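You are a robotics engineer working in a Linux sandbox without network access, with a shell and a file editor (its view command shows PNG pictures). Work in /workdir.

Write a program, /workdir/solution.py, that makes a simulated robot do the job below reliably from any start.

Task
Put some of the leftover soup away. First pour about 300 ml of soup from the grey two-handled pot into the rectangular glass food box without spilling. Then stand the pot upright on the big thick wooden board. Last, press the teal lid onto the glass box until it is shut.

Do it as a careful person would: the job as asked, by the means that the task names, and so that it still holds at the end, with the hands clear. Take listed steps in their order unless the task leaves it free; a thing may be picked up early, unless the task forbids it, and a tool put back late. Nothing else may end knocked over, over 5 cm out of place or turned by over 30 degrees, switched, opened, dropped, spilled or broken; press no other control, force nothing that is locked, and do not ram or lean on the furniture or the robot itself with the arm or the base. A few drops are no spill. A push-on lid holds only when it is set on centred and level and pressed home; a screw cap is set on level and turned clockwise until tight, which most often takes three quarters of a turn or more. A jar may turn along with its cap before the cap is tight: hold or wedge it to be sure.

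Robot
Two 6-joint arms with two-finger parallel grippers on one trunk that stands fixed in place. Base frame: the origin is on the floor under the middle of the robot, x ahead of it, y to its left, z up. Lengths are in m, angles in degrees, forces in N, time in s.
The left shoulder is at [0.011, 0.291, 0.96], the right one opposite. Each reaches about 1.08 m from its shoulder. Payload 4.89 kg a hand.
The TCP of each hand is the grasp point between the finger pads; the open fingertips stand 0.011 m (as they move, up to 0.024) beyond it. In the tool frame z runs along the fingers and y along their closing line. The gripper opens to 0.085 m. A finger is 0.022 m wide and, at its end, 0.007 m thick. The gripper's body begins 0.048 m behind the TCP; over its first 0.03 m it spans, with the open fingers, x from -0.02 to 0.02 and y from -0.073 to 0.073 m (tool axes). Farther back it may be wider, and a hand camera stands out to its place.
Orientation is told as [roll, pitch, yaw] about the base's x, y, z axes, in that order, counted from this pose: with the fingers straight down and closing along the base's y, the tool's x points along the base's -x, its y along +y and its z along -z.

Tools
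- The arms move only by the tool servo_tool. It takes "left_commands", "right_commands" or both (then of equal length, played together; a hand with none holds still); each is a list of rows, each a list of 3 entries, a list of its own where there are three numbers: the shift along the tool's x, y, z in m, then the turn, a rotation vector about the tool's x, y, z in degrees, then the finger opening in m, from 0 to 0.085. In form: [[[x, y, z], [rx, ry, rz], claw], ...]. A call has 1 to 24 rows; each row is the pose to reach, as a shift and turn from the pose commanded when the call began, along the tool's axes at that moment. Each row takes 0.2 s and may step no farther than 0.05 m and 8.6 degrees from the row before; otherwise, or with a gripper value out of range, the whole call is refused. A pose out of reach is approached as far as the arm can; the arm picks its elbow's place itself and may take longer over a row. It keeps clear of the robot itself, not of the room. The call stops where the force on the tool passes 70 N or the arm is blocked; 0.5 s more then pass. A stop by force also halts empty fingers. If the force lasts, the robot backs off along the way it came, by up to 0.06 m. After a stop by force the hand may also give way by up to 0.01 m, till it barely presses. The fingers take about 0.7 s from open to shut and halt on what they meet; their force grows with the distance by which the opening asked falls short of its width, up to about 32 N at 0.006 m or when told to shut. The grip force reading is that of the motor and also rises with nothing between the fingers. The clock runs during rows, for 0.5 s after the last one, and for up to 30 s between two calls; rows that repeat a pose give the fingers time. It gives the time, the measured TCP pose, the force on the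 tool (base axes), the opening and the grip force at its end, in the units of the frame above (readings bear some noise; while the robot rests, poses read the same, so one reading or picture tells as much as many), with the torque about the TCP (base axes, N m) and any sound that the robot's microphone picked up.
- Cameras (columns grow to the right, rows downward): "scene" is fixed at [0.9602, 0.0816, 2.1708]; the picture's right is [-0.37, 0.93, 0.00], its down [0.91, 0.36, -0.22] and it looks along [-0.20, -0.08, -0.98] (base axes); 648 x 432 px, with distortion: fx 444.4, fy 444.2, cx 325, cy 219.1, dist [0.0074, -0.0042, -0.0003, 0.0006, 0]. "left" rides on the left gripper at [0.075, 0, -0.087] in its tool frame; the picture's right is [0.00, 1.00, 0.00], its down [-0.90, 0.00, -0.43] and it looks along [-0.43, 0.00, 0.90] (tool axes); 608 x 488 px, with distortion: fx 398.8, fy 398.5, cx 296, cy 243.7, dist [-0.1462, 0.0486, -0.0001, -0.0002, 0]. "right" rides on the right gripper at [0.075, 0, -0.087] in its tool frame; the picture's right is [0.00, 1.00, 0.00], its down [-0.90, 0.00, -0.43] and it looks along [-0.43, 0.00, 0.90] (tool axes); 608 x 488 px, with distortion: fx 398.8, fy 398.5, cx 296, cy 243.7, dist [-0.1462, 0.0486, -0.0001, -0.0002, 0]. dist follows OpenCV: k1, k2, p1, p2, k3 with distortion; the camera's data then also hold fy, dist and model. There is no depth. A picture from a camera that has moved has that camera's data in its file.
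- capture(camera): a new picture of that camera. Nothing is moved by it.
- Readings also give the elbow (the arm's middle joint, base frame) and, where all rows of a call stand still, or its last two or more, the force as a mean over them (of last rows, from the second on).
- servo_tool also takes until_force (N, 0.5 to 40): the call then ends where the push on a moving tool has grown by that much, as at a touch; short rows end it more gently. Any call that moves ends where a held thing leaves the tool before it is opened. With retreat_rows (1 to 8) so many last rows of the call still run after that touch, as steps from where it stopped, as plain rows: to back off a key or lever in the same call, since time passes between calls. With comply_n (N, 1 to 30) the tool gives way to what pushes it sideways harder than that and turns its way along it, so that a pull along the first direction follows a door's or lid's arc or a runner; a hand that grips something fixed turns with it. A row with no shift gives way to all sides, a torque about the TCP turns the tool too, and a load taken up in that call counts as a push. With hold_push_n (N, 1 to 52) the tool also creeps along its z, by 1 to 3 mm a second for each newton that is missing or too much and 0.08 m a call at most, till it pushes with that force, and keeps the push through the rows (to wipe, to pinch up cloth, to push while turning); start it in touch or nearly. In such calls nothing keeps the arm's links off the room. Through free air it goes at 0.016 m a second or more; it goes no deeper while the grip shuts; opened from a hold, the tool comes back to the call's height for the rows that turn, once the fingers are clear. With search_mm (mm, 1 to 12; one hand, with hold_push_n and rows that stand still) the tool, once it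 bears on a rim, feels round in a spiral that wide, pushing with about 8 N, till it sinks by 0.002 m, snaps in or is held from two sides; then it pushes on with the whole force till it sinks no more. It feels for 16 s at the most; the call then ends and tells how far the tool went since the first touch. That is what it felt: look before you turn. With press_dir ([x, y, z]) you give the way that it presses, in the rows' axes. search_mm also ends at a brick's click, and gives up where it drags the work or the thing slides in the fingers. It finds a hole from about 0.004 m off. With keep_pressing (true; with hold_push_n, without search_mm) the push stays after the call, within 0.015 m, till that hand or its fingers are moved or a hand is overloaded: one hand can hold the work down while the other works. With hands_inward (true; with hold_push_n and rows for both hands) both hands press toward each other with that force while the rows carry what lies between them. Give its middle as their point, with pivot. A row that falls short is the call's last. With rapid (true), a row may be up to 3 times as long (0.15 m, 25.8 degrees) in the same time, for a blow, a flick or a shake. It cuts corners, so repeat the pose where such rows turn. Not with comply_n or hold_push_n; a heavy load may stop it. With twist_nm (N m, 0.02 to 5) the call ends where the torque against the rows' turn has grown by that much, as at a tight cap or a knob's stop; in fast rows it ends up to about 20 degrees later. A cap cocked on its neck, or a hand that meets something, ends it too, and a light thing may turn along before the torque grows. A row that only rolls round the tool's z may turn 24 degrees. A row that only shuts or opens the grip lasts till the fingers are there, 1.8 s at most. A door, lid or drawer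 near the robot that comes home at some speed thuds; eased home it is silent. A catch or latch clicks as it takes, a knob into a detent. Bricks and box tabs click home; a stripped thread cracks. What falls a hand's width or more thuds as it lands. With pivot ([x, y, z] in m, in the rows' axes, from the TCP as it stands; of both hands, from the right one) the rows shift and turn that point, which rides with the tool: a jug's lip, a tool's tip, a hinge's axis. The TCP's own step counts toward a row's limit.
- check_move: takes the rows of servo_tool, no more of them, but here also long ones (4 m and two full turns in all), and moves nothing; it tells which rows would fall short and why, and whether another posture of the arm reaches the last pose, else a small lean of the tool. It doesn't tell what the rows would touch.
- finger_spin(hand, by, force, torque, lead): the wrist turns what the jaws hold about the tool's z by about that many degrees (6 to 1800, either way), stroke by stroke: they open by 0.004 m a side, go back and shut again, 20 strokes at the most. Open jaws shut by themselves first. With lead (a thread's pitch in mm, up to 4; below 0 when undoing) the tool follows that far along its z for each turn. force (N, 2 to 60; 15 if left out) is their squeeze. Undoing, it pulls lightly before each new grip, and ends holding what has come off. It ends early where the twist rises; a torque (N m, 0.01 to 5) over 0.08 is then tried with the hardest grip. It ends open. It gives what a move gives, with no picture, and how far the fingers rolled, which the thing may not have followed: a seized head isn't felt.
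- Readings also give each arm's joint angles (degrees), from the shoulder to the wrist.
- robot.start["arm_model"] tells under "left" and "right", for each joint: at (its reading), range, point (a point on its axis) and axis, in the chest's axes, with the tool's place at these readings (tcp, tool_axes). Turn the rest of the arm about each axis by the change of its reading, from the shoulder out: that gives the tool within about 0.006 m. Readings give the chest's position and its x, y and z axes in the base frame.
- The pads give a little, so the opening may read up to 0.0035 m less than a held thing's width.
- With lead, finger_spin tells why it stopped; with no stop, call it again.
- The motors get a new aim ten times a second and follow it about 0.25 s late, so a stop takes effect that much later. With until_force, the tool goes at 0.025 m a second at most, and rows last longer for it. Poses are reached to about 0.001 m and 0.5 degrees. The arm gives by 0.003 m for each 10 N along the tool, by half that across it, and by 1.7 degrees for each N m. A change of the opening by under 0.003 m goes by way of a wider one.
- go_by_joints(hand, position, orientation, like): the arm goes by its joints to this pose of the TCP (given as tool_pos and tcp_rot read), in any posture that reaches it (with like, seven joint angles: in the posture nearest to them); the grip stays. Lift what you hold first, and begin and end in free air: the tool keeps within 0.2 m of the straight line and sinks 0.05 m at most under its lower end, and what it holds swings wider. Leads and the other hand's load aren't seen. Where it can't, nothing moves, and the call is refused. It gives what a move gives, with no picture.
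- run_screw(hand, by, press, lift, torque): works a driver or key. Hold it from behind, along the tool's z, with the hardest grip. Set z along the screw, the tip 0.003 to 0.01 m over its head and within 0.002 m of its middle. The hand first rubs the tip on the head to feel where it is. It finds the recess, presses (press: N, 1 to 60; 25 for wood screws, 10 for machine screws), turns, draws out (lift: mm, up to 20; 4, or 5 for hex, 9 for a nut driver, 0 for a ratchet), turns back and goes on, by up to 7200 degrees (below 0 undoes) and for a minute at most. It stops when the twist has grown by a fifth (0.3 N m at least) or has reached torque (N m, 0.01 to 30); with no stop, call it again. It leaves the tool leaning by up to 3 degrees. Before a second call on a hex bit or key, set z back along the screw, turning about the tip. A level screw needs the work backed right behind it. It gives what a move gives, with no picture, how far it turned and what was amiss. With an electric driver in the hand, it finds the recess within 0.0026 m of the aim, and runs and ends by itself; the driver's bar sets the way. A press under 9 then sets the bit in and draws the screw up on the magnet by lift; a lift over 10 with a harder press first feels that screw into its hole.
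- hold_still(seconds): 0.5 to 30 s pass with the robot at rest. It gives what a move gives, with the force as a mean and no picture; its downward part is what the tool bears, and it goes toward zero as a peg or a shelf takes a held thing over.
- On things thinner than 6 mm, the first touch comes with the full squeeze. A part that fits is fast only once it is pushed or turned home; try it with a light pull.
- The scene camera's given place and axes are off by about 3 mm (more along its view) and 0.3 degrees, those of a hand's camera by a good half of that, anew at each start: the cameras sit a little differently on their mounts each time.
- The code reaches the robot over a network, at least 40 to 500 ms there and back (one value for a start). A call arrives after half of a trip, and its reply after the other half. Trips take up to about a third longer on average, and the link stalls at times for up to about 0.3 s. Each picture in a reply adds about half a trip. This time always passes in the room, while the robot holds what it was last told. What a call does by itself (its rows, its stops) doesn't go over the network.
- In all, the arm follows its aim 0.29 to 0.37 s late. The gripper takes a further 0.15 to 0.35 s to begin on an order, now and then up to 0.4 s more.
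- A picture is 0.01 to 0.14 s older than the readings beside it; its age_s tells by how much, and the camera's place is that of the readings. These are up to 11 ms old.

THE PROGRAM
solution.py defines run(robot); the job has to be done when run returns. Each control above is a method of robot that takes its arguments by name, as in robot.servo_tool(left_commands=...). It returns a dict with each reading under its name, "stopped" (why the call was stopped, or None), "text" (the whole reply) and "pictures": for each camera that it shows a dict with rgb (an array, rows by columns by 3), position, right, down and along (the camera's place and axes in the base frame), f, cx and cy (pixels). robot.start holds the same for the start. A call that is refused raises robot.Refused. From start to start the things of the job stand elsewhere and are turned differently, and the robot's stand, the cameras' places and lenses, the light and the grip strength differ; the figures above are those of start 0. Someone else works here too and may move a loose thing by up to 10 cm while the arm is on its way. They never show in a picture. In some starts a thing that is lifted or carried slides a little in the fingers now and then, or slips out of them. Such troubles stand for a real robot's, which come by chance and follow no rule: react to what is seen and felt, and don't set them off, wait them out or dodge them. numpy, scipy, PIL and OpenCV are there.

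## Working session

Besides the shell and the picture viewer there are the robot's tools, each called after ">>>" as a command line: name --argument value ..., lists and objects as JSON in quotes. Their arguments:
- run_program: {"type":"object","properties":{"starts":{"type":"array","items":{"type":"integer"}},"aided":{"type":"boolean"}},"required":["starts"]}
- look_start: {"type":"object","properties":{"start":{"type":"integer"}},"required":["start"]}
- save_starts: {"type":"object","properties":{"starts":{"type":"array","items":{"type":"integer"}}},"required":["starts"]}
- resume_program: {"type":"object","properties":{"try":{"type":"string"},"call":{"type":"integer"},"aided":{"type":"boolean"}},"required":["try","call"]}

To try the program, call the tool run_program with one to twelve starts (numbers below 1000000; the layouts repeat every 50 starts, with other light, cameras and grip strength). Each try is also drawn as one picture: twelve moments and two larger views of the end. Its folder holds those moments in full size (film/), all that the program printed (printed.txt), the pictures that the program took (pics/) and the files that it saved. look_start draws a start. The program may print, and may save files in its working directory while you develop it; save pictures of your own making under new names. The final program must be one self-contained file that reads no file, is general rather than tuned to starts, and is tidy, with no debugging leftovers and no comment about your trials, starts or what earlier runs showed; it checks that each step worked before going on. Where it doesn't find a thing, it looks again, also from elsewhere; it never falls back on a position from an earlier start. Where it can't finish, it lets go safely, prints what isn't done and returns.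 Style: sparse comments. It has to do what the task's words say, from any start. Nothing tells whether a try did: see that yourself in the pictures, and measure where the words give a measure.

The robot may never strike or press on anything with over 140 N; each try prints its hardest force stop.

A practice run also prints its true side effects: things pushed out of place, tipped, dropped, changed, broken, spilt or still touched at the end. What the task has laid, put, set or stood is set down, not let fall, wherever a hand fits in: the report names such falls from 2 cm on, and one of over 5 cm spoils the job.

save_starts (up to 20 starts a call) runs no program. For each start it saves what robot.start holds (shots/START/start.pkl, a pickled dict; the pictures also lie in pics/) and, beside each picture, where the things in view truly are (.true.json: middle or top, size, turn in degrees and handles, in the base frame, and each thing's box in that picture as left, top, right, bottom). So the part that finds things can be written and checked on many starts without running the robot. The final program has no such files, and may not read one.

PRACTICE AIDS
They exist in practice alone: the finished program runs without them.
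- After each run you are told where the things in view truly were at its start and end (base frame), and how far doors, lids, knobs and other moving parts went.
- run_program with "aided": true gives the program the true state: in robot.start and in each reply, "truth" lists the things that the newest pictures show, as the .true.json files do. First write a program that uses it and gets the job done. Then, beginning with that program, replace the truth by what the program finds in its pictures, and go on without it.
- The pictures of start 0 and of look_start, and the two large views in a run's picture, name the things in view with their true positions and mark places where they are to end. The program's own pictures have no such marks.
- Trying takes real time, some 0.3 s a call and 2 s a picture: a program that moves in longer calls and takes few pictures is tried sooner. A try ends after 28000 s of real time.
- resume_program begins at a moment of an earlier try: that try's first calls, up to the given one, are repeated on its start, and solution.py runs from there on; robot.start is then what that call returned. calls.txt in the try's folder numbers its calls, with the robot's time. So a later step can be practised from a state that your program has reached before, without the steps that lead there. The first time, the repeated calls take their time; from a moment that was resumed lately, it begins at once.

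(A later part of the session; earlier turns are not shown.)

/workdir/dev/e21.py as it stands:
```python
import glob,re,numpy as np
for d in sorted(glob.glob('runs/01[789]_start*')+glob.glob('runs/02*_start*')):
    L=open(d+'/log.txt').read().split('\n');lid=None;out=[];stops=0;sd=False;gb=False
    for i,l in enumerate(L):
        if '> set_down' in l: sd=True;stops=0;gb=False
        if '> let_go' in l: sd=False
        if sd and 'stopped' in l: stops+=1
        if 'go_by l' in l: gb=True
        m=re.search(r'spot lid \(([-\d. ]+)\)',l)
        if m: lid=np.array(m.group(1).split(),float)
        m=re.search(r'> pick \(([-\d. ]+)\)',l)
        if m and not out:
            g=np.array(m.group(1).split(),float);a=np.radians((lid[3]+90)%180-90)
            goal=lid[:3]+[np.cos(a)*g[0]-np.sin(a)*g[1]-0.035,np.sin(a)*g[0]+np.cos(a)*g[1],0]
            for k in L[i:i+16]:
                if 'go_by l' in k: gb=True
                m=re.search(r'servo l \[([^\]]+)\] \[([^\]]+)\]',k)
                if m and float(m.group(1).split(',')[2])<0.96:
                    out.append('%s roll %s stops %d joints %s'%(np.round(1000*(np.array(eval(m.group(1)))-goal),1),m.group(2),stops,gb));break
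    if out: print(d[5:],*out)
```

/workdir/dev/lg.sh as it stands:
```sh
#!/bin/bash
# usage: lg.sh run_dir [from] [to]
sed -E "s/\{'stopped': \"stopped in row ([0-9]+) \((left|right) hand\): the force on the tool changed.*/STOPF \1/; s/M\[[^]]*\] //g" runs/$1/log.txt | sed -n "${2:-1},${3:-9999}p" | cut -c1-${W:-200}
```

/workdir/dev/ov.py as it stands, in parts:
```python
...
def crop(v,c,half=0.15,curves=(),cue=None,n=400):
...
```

>>> run_program --starts '[332,316,309,339,305,307,300,303,306,310,311,319]' --aided false

```text
start 332: the program ran to its end; ended at 475 s after 192 calls; force stops 0; side effects: none; picture: runs/022_start332/film.png
truly, at the start (base frame, m): enamel pot middle [0.708, -0.118, 0.969], turned 166.0 degrees; glass food box middle [0.657, 0.15, 0.95], turned 180.0 degrees; pastry board middle [0.898, -0.496, 0.93], turned -180.0 degrees
truly, at the end (base frame, m): enamel pot middle [0.85, -0.484, 0.999], turned -80.0 degrees; glass food box middle [0.657, 0.15, 0.95], turned -180.0 degrees; pastry board middle [0.897, -0.495, 0.93], turned 180.0 degrees; box lid middle [0.657, 0.15, 0.978], turned -179.0 degrees
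Done, with about 311 ml in the box.

start 316: the program ran to its end; ended at 565 s after 187 calls; force stops 0; side effects: none; picture: runs/022_start316/film.png
truly, at the start (base frame, m): enamel pot middle [0.719, -0.068, 0.969], turned 160.0 degrees; glass food box middle [0.939, 0.226, 0.95], turned -97.0 degrees; pastry board middle [0.918, -0.461, 0.93], turned 177.0 degrees; box lid middle [0.62, 0.4, 0.925], turned -180.0 degrees
truly, at the end (base frame, m): enamel pot middle [0.865, -0.438, 0.999], turned 99.0 degrees; glass food box middle [0.939, 0.226, 0.95], turned -97.0 degrees; pastry board middle [0.918, -0.46, 0.93], turned 177.0 degrees
Done, with about 299 ml in the box.

start 309: the program ran to its end; ended at 452 s after 177 calls; force stops 0; side effects: none; picture: runs/022_start309/film.png
truly, at the start (base frame, m): enamel pot middle [0.68, -0.053, 0.969], turned 177.0 degrees; glass food box middle [0.816, 0.202, 0.95], turned 72.0 degrees; pastry board middle [0.882, -0.446, 0.931], turned -180.0 degrees; box lid middle [0.62, 0.4, 0.925], turned 180.0 degrees
truly, at the end (base frame, m): enamel pot middle [0.856, -0.451, 1.0], turned 99.0 degrees; glass food box middle [0.816, 0.202, 0.95], turned 72.0 degrees; pastry board middle [0.881, -0.446, 0.93], turned 180.0 degrees
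Done, with about 297 ml in the box.

start 339: the program ran to its end; ended at 484 s after 188 calls; force stops 0; side effects: none; picture: runs/022_start339/film.png
truly, at the start (base frame, m): enamel pot middle [0.72, -0.066, 0.969], turned 180.0 degrees; glass food box middle [0.797, 0.189, 0.95], turned 66.0 degrees; pastry board middle [0.92, -0.433, 0.92], turned 180.0 degrees; box lid middle [0.62, 0.45, 0.925], turned 180.0 degrees
truly, at the end (base frame, m): enamel pot middle [0.891, -0.43, 0.989], turned -80.0 degrees; glass food box middle [0.797, 0.189, 0.95], turned 66.0 degrees; pastry board middle [0.92, -0.433, 0.92], turned 180.0 degrees
Done, with about 307 ml in the box.

start 305: the program ran to its end; ended at 425 s after 162 calls; force stops 0; side effects: none; picture: runs/022_start305/film.png
truly, at the start (base frame, m): enamel pot middle [0.797, -0.119, 0.969], turned -180.0 degrees; glass food box middle [0.67, 0.152, 0.95], turned -86.0 degrees; pastry board middle [0.92, -0.527, 0.92], turned 180.0 degrees
truly, at the end (base frame, m): enamel pot middle [0.847, -0.488, 0.989], turned -80.0 degrees; glass food box middle [0.67, 0.152, 0.95], turned -86.0 degrees; pastry board middle [0.92, -0.527, 0.92], turned 180.0 degrees; box lid middle [0.67, 0.152, 0.978], turned 93.0 degrees
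truly, parts that move: hand soap pump slides from 0 (shut) to 14 (open) mm: -0 at the start, -0 to -0 on the way, -0 at the end
Done, with about 291 ml in the box.

start 307: the program ran to its end; ended at 453 s after 178 calls; force stops 0; side effects: none; picture: runs/022_start307/film.png
truly, at the start (base frame, m): enamel pot middle [0.678, -0.08, 0.969], turned 180.0 degrees; glass food box middle [0.72, 0.167, 0.95], turned -87.0 degrees; pastry board middle [0.778, -0.441, 0.93], turned 95.0 degrees; box lid middle [0.62, 0.4, 0.925], turned 180.0 degrees
truly, at the end (base frame, m): enamel pot middle [0.768, -0.414, 1.0], turned -89.0 degrees; glass food box middle [0.72, 0.167, 0.95], turned -87.0 degrees; pastry board middle [0.778, -0.441, 0.93], turned 95.0 degrees
truly, parts that move: hand soap pump slides from 0 (shut) to 14 (open) mm: -0 at the start, -0 to -0 on the way, -0 at the end
Done, with about 310 ml in the box.

start 300: the program ran to its end; ended at 454 s after 157 calls; force stops 0; side effects: none; picture: runs/022_start300/film.png
truly, at the start (base frame, m): enamel pot middle [0.692, -0.071, 0.969], turned -88.0 degrees; glass food box middle [0.853, 0.269, 0.95], turned -81.0 degrees; pastry board middle [0.92, -0.479, 0.92], turned -180.0 degrees; box lid middle [0.62, 0.4, 0.925], turned -180.0 degrees
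truly, at the end (base frame, m): enamel pot middle [0.877, -0.461, 0.989], turned -80.0 degrees; glass food box middle [0.853, 0.269, 0.95], turned -81.0 degrees; pastry board middle [0.92, -0.479, 0.92], turned 180.0 degrees
Done, with about 307 ml in the box.

start 303: the program ran to its end; ended at 524 s after 204 calls; force stops 0; side effects: none; picture: runs/022_start303/film.png
truly, at the start (base frame, m): enamel pot middle [0.758, -0.08, 0.969], turned 180.0 degrees; glass food box middle [0.921, 0.199, 0.95], turned 67.0 degrees; pastry board middle [0.958, -0.446, 0.92], turned 180.0 degrees; box lid middle [0.62, 0.4, 0.925], turned 180.0 degrees
truly, at the end (base frame, m): enamel pot middle [0.899, -0.42, 0.989], turned -80.0 degrees; glass food box middle [0.921, 0.199, 0.95], turned 67.0 degrees; pastry board middle [0.958, -0.446, 0.92], turned 180.0 degrees
Done, with about 298 ml in the box.

start 306: the program ran to its end; ended at 625 s after 216 calls; force stops 0; side effects: none; picture: runs/022_start306/film.png
truly, at the start (base frame, m): enamel pot middle [0.728, -0.08, 0.969], turned 180.0 degrees; glass food box middle [0.862, 0.168, 0.95], turned 10.0 degrees; pastry board middle [0.928, -0.446, 0.93], turned 180.0 degrees
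truly, at the end (base frame, m): enamel pot middle [0.897, -0.428, 0.999], turned 101.0 degrees; glass food box middle [0.862, 0.168, 0.95], turned 10.0 degrees; pastry board middle [0.928, -0.446, 0.93], turned 180.0 degrees
Done, with about 296 ml in the box.

start 310: the program ran to its end; ended at 465 s after 179 calls; force stops 0; side effects: none; picture: runs/022_start310/film.png
truly, at the start (base frame, m): enamel pot middle [0.693, -0.054, 0.969], turned -6.0 degrees; glass food box middle [0.801, 0.206, 0.95], turned -13.0 degrees; pastry board middle [0.837, -0.438, 0.93], turned 174.0 degrees; box lid middle [0.62, 0.4, 0.925], turned -180.0 degrees
truly, at the end (base frame, m): enamel pot middle [0.813, -0.437, 1.0], turned -90.0 degrees; glass food box middle [0.801, 0.206, 0.95], turned -13.0 degrees; pastry board middle [0.837, -0.438, 0.93], turned 174.0 degrees
Done, with about 315 ml in the box.

start 311: the program ran to its end; ended at 510 s after 182 calls; force stops 0; side effects: none; picture: runs/022_start311/film.png
truly, at the start (base frame, m): enamel pot middle [0.806, -0.095, 0.969], turned 173.0 degrees; glass food box middle [0.883, 0.214, 0.95], turned -111.0 degrees; pastry board middle [0.92, -0.472, 0.92], turned 180.0 degrees; box lid middle [0.62, 0.4, 0.925], turned 180.0 degrees
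truly, at the end (base frame, m): enamel pot middle [0.885, -0.448, 0.989], turned -78.0 degrees; glass food box middle [0.883, 0.214, 0.95], turned -110.0 degrees; pastry board middle [0.92, -0.472, 0.92], turned 180.0 degrees
Done, with about 303 ml in the box.

start 319: the program ran to its end; ended at 486 s after 188 calls; force stops 0; side effects: none; picture: runs/022_start319/film.png
truly, at the start (base frame, m): enamel pot middle [0.903, -0.035, 0.969], turned 1.0 degrees; glass food box middle [0.855, 0.203, 0.95], turned 159.0 degrees; pastry board middle [0.921, -0.396, 0.93], turned 180.0 degrees; box lid middle [0.67, 0.45, 0.925], turned 180.0 degrees
truly, at the end (base frame, m): enamel pot middle [0.902, -0.395, 1.0], turned -79.0 degrees; glass food box middle [0.855, 0.203, 0.95], turned 159.0 degrees; pastry board middle [0.921, -0.396, 0.93], turned 180.0 degrees
Done, with about 312 ml in the box.
```

View /workdir/runs/022_start316/film.png

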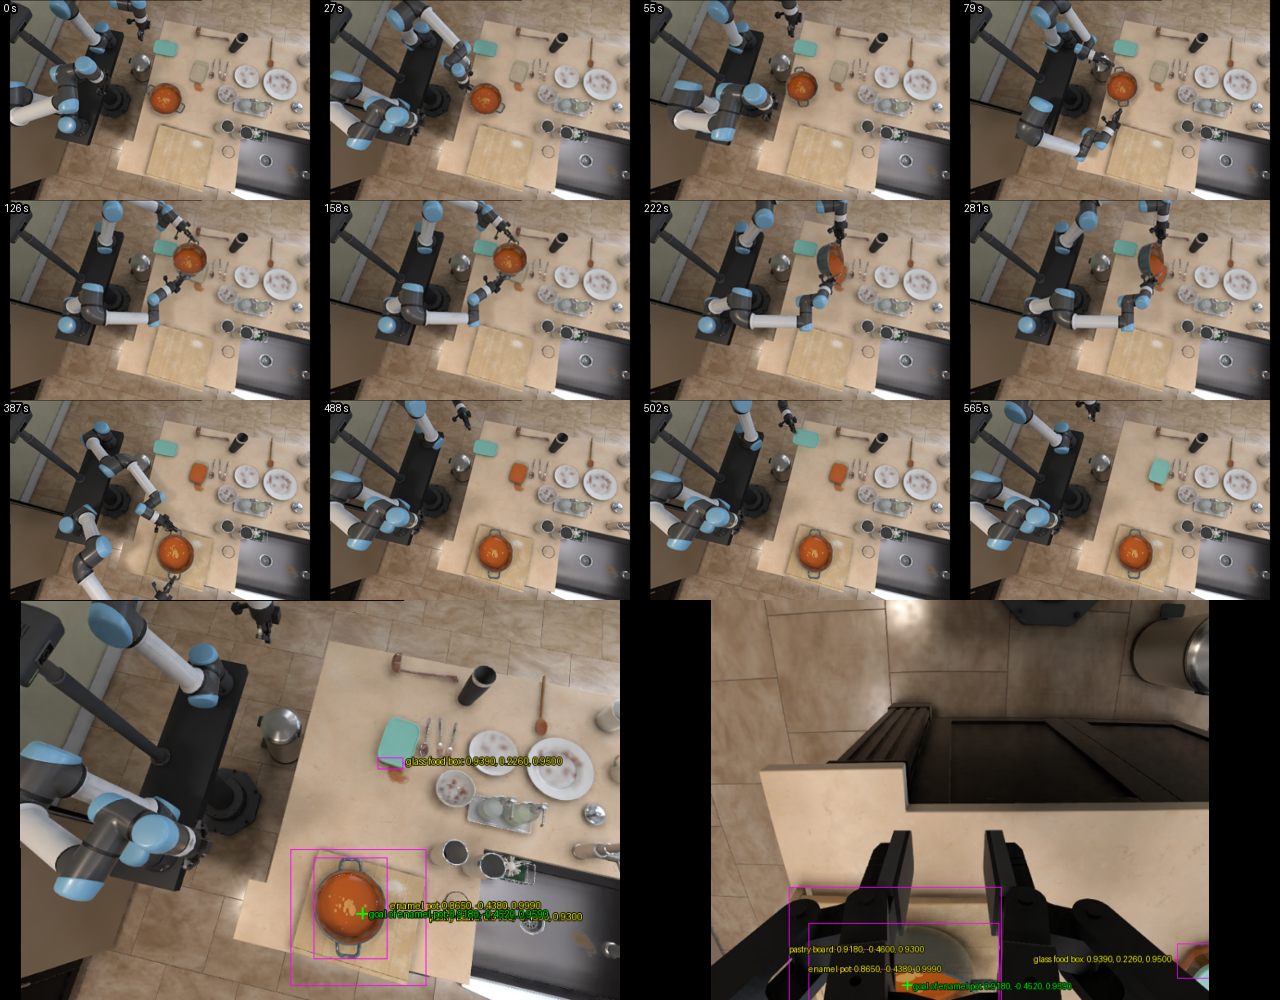

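```bash
cd /workdir; python dev/e21.py 2>/dev/null | grep ^022; for d in runs/022_start*; do echo $d $(grep -c '> pick' $d/log.txt) picks $(grep -c '> press' $d/log.txt) press $(grep -c '> slide' $d/log.txt) slide $(grep -c '> grasp' $d/log.txt) grasp $(grep -c '> drag' $d/log.txt) drag $(grep -c REFUSED $d/log.txt) refused; grep -o "'heard': [^}]*" $d/log.txt | sort | uniq -c; done; ls runs/022_start316 runs/022_start316/film | head -70
```

```text
022_start300 [-10.6   1.5   1.6] roll 90.0, -0.1, -55.1 stops 1 joints True
022_start303 [-8.6  3.7  1.7] roll -89.9, 0.0, 39.9 stops 1 joints False
022_start305 [-9.8 -0.  -0.9] roll 89.9, 0.0, -55.1 stops 1 joints True
022_start306 [-8.6 -0.2 -0.2] roll -90.1, -0.2, 34.7 stops 3 joints False
022_start307 [-9.5  0.4  0.3] roll 90.1, -0.1, -54.8 stops 1 joints True
022_start309 [-8.8  0.3  0.3] roll -90.1, -0.1, 39.9 stops 1 joints False
022_start310 [-10.7  -0.6   0. ] roll 90.1, 0.1, -55.3 stops 1 joints True
022_start311 [-9.3  0.9  1.8] roll -90.1, -0.3, 39.8 stops 2 joints False
022_start316 [-9.9  0.7  1.4] roll -90.0, 0.1, 35.2 stops 1 joints False
022_start319 [-9.4  0.2 -0.3] roll 90.0, -0.2, -55.2 stops 1 joints True
022_start332 [-9.3  0.8  0.4] roll -89.6, -0.3, 35.3 stops 1 joints False
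022_start339 [-10.8   0.9   1.1] roll -90.0, 0.4, 44.7 stops 3 joints False
runs/022_start300 1 picks 1 press 0 slide 1 grasp 0 drag 0 refused
      1 'heard': 'snap'
runs/022_start303 1 picks 1 press 0 slide 1 grasp 1 drag 1 refused
      1 'heard': 'snap', 'stopped in row 14 (left hand)': 'it sank and bears again, or is held f
runs/022_start305 1 picks 1 press 0 slide 1 grasp 1 drag 0 refused
      1 'heard': 'snap'
runs/022_start306 1 picks 1 press 0 slide 1 grasp 1 drag 0 refused
      1 'heard': 'snap'
runs/022_start307 1 picks 1 press 0 slide 1 grasp 1 drag 0 refused
      1 'heard': 'snap'
runs/022_start309 1 picks 1 press 0 slide 1 grasp 1 drag 1 refused
      1 'heard': 'snap'
runs/022_start310 1 picks 1 press 0 slide 1 grasp 1 drag 0 refused
      1 'heard': 'snap'
runs/022_start311 1 picks 1 press 0 slide 1 grasp 1 drag 1 refused
      1 'heard': 'snap'
runs/022_start316 1 picks 1 press 0 slide 1 grasp 1 drag 1 refused
      1 'heard': 'snap'
runs/022_start319 1 picks 1 press 0 slide 1 grasp 1 drag 0 refused
      1 'heard': 'snap'
runs/022_start332 1 picks 1 press 0 slide 1 grasp 1 drag 0 refused
      1 'heard': 'snap'
runs/022_start339 1 picks 1 press 0 slide 1 grasp 1 drag 1 refused
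      1 'heard': 'snap'
runs/022_start316:
c003_left.pkl
c004_right.pkl
c005_scene.pkl
c009_left.pkl
c010_scene.pkl
c021_left.pkl
c022_right.pkl
c023_scene.pkl
c026_left.pkl
c027_right.pkl
c028_scene.pkl
c030_left.pkl
c031_right.pkl
c032_scene.pkl
c057_left.pkl
c058_right.pkl
c059_scene.pkl
c112_scene.pkl
c148_scene.pkl
c151_left.pkl
c152_scene.pkl
c155_left.pkl
c157_scene.pkl
c159_scene.pkl
c163_scene.pkl
c167_left.pkl
c169_scene.pkl
c177_left.pkl
calls.txt
film
film.png
log.txt
pics
printed.txt
solution.py

runs/022_start316/film:
00_0s.png
01_27s.png
02_55s.png
03_79s.png
04_126s.png
05_158s.png
06_222s.png
07_281s.png
08_387s.png
09_488s.png
10_502s.png
11_565s.png
```

```bash
cd /workdir && python - <<'E'
from PIL import Image
a=Image.open('runs/022_start316/film/00_0s.png');b=Image.open('runs/022_start316/film/11_565s.png');print(a.size)
s=a.size[0]/300
box=tuple(int(s*v) for v in (160,45,230,105))
o=Image.new('RGB',(1260,540));o.paste(a.crop(box).resize((630,540),Image.LANCZOS),(0,0));o.paste(b.crop(box).resize((630,540),Image.LANCZOS),(630,0));o.save('/tmp/c.png')
E
grep -h -B2 -A4 REFUSED runs/022_start316/log.txt | cut -c1-220; grep -h REFUSED runs/022_start*/log.txt | cut -c1-220; W=230 dev/lg.sh 022_start303 | sed -n '/> shut/,$p'
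```

```text
(640, 400)
 500.9 > hover_over_box
 500.9   spot glass box (0.9368 0.2218 0.9790 82.8)  [0.7]
 500.9   REFUSED go_by_joints it found no way there; nothing moved
 505.7   #165 go_by l [0.7011, 0.2865, 1.0724] [-88.9, 3.2, 76.2] F[-0.4, 0.1, 0.2] M[0.0, 0.0, -0.03] w0.0100/32 
 508.7   #166 servo l [0.8835, 0.1335, 1.0805] [-86.5, 5.3, 117.8] F[-0.2, -0.7, -0.5] M[0.02, 0.01, 0.02] w0.0100/33 
 508.7 > sags
 508.7 < sags False
 462.1   REFUSED go_by_joints it found no way there; nothing moved
 404.8   REFUSED go_by_joints it found no way there; nothing moved
 456.3   REFUSED go_by_joints it found no way there; nothing moved
 500.9   REFUSED go_by_joints it found no way there; nothing moved
 436.1   REFUSED go_by_joints it found no way there; nothing moved
 422.0 > shut (0.9185 0.1988 0.9790 66.5) 0.548
 422.0 > survey
 428.1   #162 servo l [0.7648, 0.2157, 1.2205] [14.3, 25.0, -130.8] F[0.4, -0.1, 0.2] w0.0849/0 
 430.3   #163 servo l [0.8158, 0.1958, 1.2137] [10.4, 28.5, -150.2] F[0.6, -0.4, 0.1] w0.0849/0 
 430.3 > shows_on_box
 430.3 < shows_on_box False
 430.3   spot glass box (0.9210 0.1995 0.9790 67.2)  [0.5]
 430.3   spot glass box (0.9210 0.1995 0.9790 67.2)  [0.5]
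 430.3   spot lid None  
 439.7   #166 servo l [0.6847, 0.2587, 1.2612] [2.0, 2.7, -21.0] F[-0.6, 0.8, 1.8] w0.0849/0 
 441.3   #167 servo l [0.6768, 0.2621, 1.2628] [0.3, 2.7, -14.7] F[0.0, -0.1, 0.6] w0.0849/0 
 441.3   spot lid (0.6163 0.3990 0.9250 -0.3)  [0.43 0.25]
 444.9   #170 servo l [0.594, 0.4019, 1.1831] [-0.1, 2.6, -2.1] F[-0.7, -0.3, 0.4] w0.0849/0 
 444.9   spot lid (0.6203 0.3983 0.9250 -180.0)  [0.53]
 444.9 < survey False
 444.9 > pick (-0.1016 0.0383 0.0000 -140.0) False
 450.8   #172 servo l [0.4734, 0.4372, 1.1157] [-89.8, 0.0, 40.0] F[0.2, 0.0, 0.6] w0.0297/0 
 450.8 > has_moved
 450.8   spot lid (0.6208 0.3990 0.9250 0.3)  [0.68]
 450.8 < has_moved False
 454.0   #174 servo l [0.4751, 0.4403, 0.9267] [-89.9, 0.0, 39.9] F[-0.3, 0.6, -0.4] w0.0297/0 
 454.0 > has_moved
 454.0   spot lid (0.6208 0.3990 0.9250 0.3)  [0.68]
 454.0 < has_moved False
 457.8   #176 servo l [0.5187, 0.4372, 0.9255] [-89.8, 0.0, 39.9] F[0.0, 0.1, 0.1] w0.0297/0 
 459.5   #177 servo l [0.5186, 0.4373, 0.9255] [-90.0, -0.1, 40.0] F[-0.09, -0.06, 0.29] w0.0090/27 
 462.1   #178 servo l [0.5199, 0.4381, 1.0637] [-89.8, 0.1, 40.0] F[-0.2, 0.2, -0.2] w0.0090/27 
 462.1 < pick True
 462.1 > lay
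 462.1 > hover_over_box
 462.1   spot glass box None  
 462.1   REFUSED go_by_joints it found no way there; nothing moved
 465.7   #181 go_by l [0.684, 0.2818, 1.0733] [-88.8, 3.1, 73.6] F[0.3, -0.2, -0.2] w0.0090/27 
 468.1   #182 servo l [0.8494, 0.1286, 1.0811] [-86.1, 4.8, 107.3] F[0.1, 0.5, 0.8] w0.0090/26 
 468.1 > sags
 468.1 < sags False
 468.1   spot glass box (0.9235 0.1975 0.9790 66.7)  [0.48]
 468.1 < hover_over_box (0.9210 0.1995 0.9790 67.2)
 471.0   #184 servo l [0.8496, 0.1275, 1.016] [-86.1, 4.8, 107.3] F[-0.7, 0.4, -0.4] w0.0090/27 
 471.0   spot lid (0.9263 0.2038 1.0021 67.3)  [0.59]
 473.1   #186 servo l [0.8456, 0.1289, 1.0148] [-87.2, 6.1, 107.2] F[-0.8, -0.1, -0.1] w0.0090/27 
 475.4   #187 servo l [0.8466, 0.1286, 0.9999] [-87.6, 6.1, 107.2] F[-1.3, -1.2, 3.0] w0.0090/27 
 477.3   #188 servo l [0.8432, 0.1232, 0.9995] [-87.6, 6.1, 107.3] F[0.4, 0.2, 2.1] w0.0095/27 
 478.7   #189 servo l [0.843, 0.1228, 1.0] [-87.2, 6.2, 107.3] F[-0.24, 0.56, 4.38] w0.0205/0 
 481.8   #190 servo l [0.8286, 0.0867, 0.9986] [-87.0, 6.2, 107.4] F[-1.4, -0.2, -1.3] w0.0205/0 
 483.8   #191 servo l [0.8285, 0.0876, 1.1662] [-86.9, 6.1, 107.4] F[0.7, -0.8, 0.9] w0.0205/0 
 483.8 < lay True
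 483.8 > survey
 489.3   #192 go_by l [0.8175, 0.1963, 1.216] [10.7, 28.6, -150.1] F[0.5, 0.0, 0.3] w0.0205/0 
 489.3 > shows_on_box
 489.3 < shows_on_box True
 489.3 < survey True
 489.3 > press
 489.3 > touch (0.9104 0.1981 1.0066 -171.9) 0.000
 496.5   #194 servo l [0.8969, 0.1967, 1.1391] [10.3, -18.2, -16.7] F[0.1, -0.1, 0.4] w0.0000/20 
 498.9   #195 servo l [0.9098, 0.1981, 1.1268] [0.1, -20.0, 7.9] F[-0.4, -0.6, 0.1] w0.0000/20 
 500.5   #196 servo l [0.9118, 0.1981, 1.0209] [0.1, -20.0, 7.9] F[-0.8, 0.5, -0.4] w0.0000/20 
 502.9   #197 servo l [0.9116, 0.198, 1.0116] [0.1, -20.0, 7.9] F[-1.0, -0.3, -0.1] w0.0000/19 STOPF 9
 502.9 < touch True
 506.6   #198 servo l [0.9108, 0.1978, 1.0106] [-0.2, -21.2, 8.0] F[-0.12, 0.84, 29.09] w0.0000/17 
 506.6 > has_snapped
 506.6 < has_snapped False
 513.4   #199 servo l [0.9141, 0.1993, 1.0091] [-0.1, -21.0, 8.0] F[-0.09, 0.05, 12.79] w0.0000/17 {'stopped': 'stopped in row 14 (left hand): it sank and bears again, or is held from two sides; the commanded pose is now the measu
 513.4 > lift_off
 515.0   #200 servo l [0.9146, 0.1993, 1.056] [-0.1, -21.1, 8.0] F[0.1, 0.2, 0.1] w0.0000/19 
 516.5   #201 servo l [0.9168, 0.1973, 1.1391] [-0.1, -21.0, 8.0] F[0.1, 0.2, -0.6] w0.0000/19 
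 516.5 > has_snapped
 516.5 < has_snapped True
 516.5 < press True
 516.5 > put_back
 516.5 > put_back
 517.7   #202 servo l [0.9154, 0.198, 1.1612] [-0.1, -21.1, 8.0] F[0.1, 0.2, 0.8] w0.0000/20 
 522.6   #203 servo l [0.4012, 0.3602, 1.273] [-0.1, 0.0, 0.0] F[0.3, -0.3, 0.0] w0.0000/19 
 523.8   #204 servo l [0.4003, 0.36, 1.2699] [-0.1, 0.0, 0.0] F[0.1, -0.5, 0.2] w0.0000/20 
 523.8 end, real 3127 s
```

View /tmp/c.png

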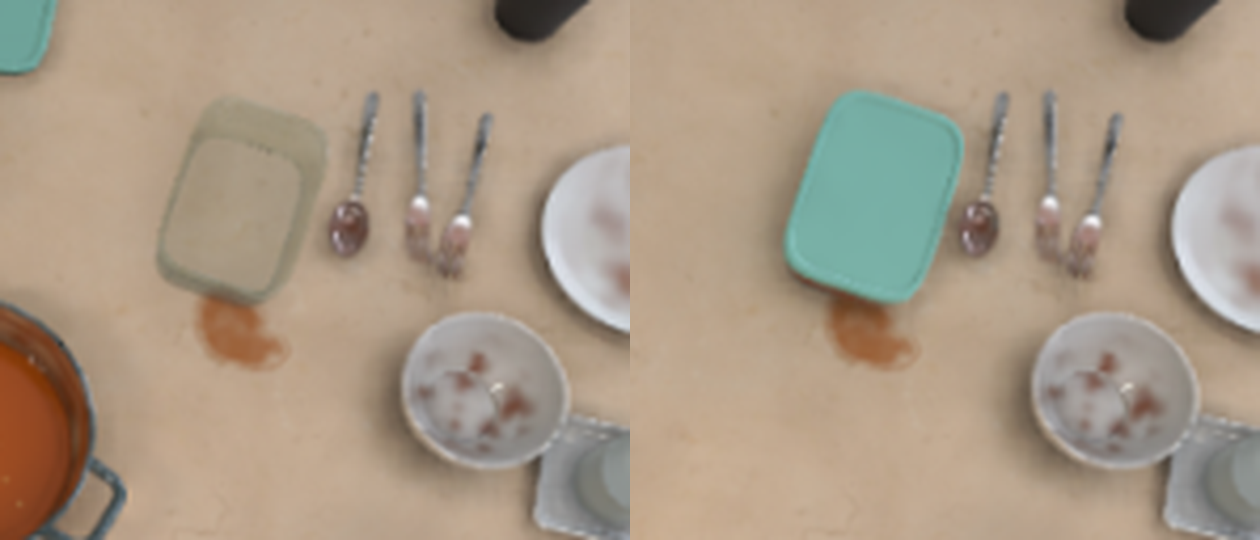

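>>> run_program --starts '[401,402,404,408,412,413,415,417,421,425,426,427]' --aided false

```text
start 401: the program ran to its end; ended at 428 s after 175 calls; force stops 0; side effects: none; picture: runs/023_start401/film.png
truly, at the start (base frame, m): enamel pot middle [0.738, -0.008, 0.969], turned 91.0 degrees; glass food box middle [0.844, 0.289, 0.95], turned 179.0 degrees; pastry board middle [0.957, -0.446, 0.92], turned 180.0 degrees; box lid middle [0.62, 0.4, 0.925], turned 180.0 degrees
truly, at the end (base frame, m): enamel pot middle [0.904, -0.426, 0.989], turned 100.0 degrees; glass food box middle [0.844, 0.289, 0.95], turned 179.0 degrees; pastry board middle [0.957, -0.446, 0.92], turned 180.0 degrees
Done, with about 295 ml in the box.

start 402: the program ran to its end; ended at 485 s after 187 calls; force stops 0; side effects: none; picture: runs/023_start402/film.png
truly, at the start (base frame, m): enamel pot middle [0.689, -0.08, 0.969], turned -180.0 degrees; glass food box middle [0.699, 0.185, 0.95], turned 11.0 degrees; pastry board middle [0.851, -0.414, 0.93], turned 179.0 degrees; box lid middle [0.62, 0.4, 0.925], turned -180.0 degrees
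truly, at the end (base frame, m): enamel pot middle [0.829, -0.411, 1.0], turned 90.0 degrees; glass food box middle [0.699, 0.185, 0.95], turned 11.0 degrees; pastry board middle [0.851, -0.414, 0.93], turned 179.0 degrees
Done, with about 310 ml in the box.

start 404: the program ran to its end; ended at 447 s after 165 calls; force stops 0; side effects: none; picture: runs/023_start404/film.png
truly, at the start (base frame, m): enamel pot middle [0.799, -0.064, 0.969], turned -26.0 degrees; glass food box middle [0.866, 0.288, 0.95], turned 56.0 degrees; pastry board middle [0.95, -0.446, 0.92], turned 180.0 degrees
truly, at the end (base frame, m): enamel pot middle [0.903, -0.427, 0.989], turned -70.0 degrees; glass food box middle [0.866, 0.288, 0.95], turned 56.0 degrees; pastry board middle [0.95, -0.446, 0.92], turned 180.0 degrees
Done, with about 294 ml in the box.

start 408: the program ran to its end; ended at 2547 s after 789 calls; force stops 0; side effects: food box/cap on the floor; picture: runs/023_start408/film.png
truly, at the start (base frame, m): enamel pot middle [0.734, -0.08, 0.969], turned -14.0 degrees; glass food box middle [0.748, 0.225, 0.95], turned -11.0 degrees; pastry board middle [0.897, -0.446, 0.93], turned -180.0 degrees; box lid middle [0.62, 0.4, 0.925], turned 180.0 degrees
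truly, at the end (base frame, m): enamel pot middle [0.804, 0.215, 1.029], turned -110.0 degrees; glass food box middle [0.83, 0.219, 0.95], turned -9.0 degrees; pastry board middle [0.897, -0.446, 0.93], turned -180.0 degrees
Trouble: a handle of the pot slipped out
Trouble: the arms were stopped while they carried the pot
Not done: pour the soup, stand the pot on the board, shut the box (the glass box is nowhere to be seen).

start 412: the program ran to its end; ended at 440 s after 169 calls; force stops 0; side effects: none; picture: runs/023_start412/film.png
truly, at the start (base frame, m): enamel pot middle [0.72, -0.06, 0.969], turned -180.0 degrees; glass food box middle [0.771, 0.194, 0.95], turned 43.0 degrees; pastry board middle [0.92, -0.426, 0.92], turned -180.0 degrees; box lid middle [0.62, 0.45, 0.925], turned -180.0 degrees
truly, at the end (base frame, m): enamel pot middle [0.866, -0.403, 0.989], turned -90.0 degrees; glass food box middle [0.771, 0.194, 0.95], turned 43.0 degrees; pastry board middle [0.92, -0.426, 0.92], turned -180.0 degrees
Done, with about 313 ml in the box.

start 413: the program ran to its end; ended at 450 s after 160 calls; force stops 0; side effects: none; picture: runs/023_start413/film.png
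truly, at the start (base frame, m): enamel pot middle [0.874, -0.067, 0.969], turned -87.0 degrees; glass food box middle [0.879, 0.224, 0.95], turned -154.0 degrees; pastry board middle [0.957, -0.446, 0.92], turned 180.0 degrees; box lid middle [0.62, 0.4, 0.925], turned 180.0 degrees
truly, at the end (base frame, m): enamel pot middle [0.901, -0.425, 0.989], turned -80.0 degrees; glass food box middle [0.879, 0.224, 0.95], turned -154.0 degrees; pastry board middle [0.957, -0.446, 0.92], turned 180.0 degrees
Done, with about 294 ml in the box.

start 415: the program ran to its end; ended at 490 s after 174 calls; force stops 0; side effects: none; picture: runs/023_start415/film.png
truly, at the start (base frame, m): enamel pot middle [0.673, -0.08, 0.969], turned 180.0 degrees; glass food box middle [0.66, 0.175, 0.95], turned -151.0 degrees; pastry board middle [0.873, -0.446, 0.93], turned 180.0 degrees; box lid middle [0.62, 0.4, 0.925], turned 180.0 degrees
truly, at the end (base frame, m): enamel pot middle [0.848, -0.434, 0.999], turned -78.0 degrees; glass food box middle [0.66, 0.175, 0.95], turned -151.0 degrees; pastry board middle [0.873, -0.446, 0.93], turned 180.0 degrees; box lid middle [0.66, 0.175, 0.978], turned -152.0 degrees
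truly, parts that move: hand soap pump slides from 0 (shut) to 14 (open) mm: -0 at the start, -0 to -0 on the way, -0 at the end
Done, with about 316 ml in the box.

start 417: the program ran to its end; ended at 554 s after 196 calls; force stops 0; side effects: none; picture: runs/023_start417/film.png
truly, at the start (base frame, m): enamel pot middle [0.848, -0.042, 0.969], turned 162.0 degrees; glass food box middle [0.933, 0.255, 0.95], turned 154.0 degrees; pastry board middle [0.808, -0.427, 0.93], turned -175.0 degrees
truly, at the end (base frame, m): enamel pot middle [0.785, -0.427, 1.0], turned 100.0 degrees; glass food box middle [0.933, 0.255, 0.95], turned 154.0 degrees; pastry board middle [0.808, -0.427, 0.93], turned -175.0 degrees
Done, with about 313 ml in the box.

start 421: the program ran to its end; ended at 507 s after 183 calls; force stops 0; side effects: none; picture: runs/023_start421/film.png
truly, at the start (base frame, m): enamel pot middle [0.817, -0.07, 0.969], turned -180.0 degrees; glass food box middle [0.802, 0.154, 0.95], turned 172.0 degrees; pastry board middle [0.938, -0.496, 0.92], turned 180.0 degrees; box lid middle [0.62, 0.35, 0.925], turned 180.0 degrees
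truly, at the end (base frame, m): enamel pot middle [0.868, -0.452, 0.989], turned -79.0 degrees; glass food box middle [0.802, 0.154, 0.95], turned 172.0 degrees; pastry board middle [0.938, -0.496, 0.92], turned 180.0 degrees
Done, with about 292 ml in the box.

start 425: the program ran to its end; ended at 458 s after 172 calls; force stops 0; side effects: none; picture: runs/023_start425/film.png
truly, at the start (base frame, m): enamel pot middle [0.786, -0.113, 0.969], turned -168.0 degrees; glass food box middle [0.872, 0.253, 0.95], turned 116.0 degrees; pastry board middle [0.92, -0.475, 0.92], turned -180.0 degrees; box lid middle [0.62, 0.4, 0.925], turned -180.0 degrees
truly, at the end (base frame, m): enamel pot middle [0.875, -0.451, 0.989], turned 100.0 degrees; glass food box middle [0.872, 0.253, 0.95], turned 116.0 degrees; pastry board middle [0.92, -0.475, 0.92], turned 180.0 degrees
Done, with about 286 ml in the box.

start 426: the program ran to its end; ended at 460 s after 197 calls; force stops 0; side effects: none; picture: runs/023_start426/film.png
truly, at the start (base frame, m): enamel pot middle [0.67, -0.13, 0.969], turned 180.0 degrees; glass food box middle [0.795, 0.139, 0.95], turned -143.0 degrees; pastry board middle [0.87, -0.496, 0.93], turned 180.0 degrees
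truly, at the end (base frame, m): enamel pot middle [0.841, -0.492, 0.999], turned 100.0 degrees; glass food box middle [0.795, 0.139, 0.95], turned -143.0 degrees; pastry board middle [0.87, -0.496, 0.93], turned 180.0 degrees
Done, with about 293 ml in the box.

start 427: the program ran to its end; ended at 458 s after 189 calls; force stops 0; side effects: none; picture: runs/023_start427/film.png
truly, at the start (base frame, m): enamel pot middle [0.757, -0.13, 0.969], turned -180.0 degrees; glass food box middle [0.761, 0.103, 0.95], turned 166.0 degrees; pastry board middle [0.865, -0.506, 0.93], turned 5.0 degrees
truly, at the end (base frame, m): enamel pot middle [0.821, -0.496, 1.0], turned -80.0 degrees; glass food box middle [0.761, 0.103, 0.95], turned 166.0 degrees; pastry board middle [0.865, -0.506, 0.93], turned 5.0 degrees
Done, with about 308 ml in the box.
```

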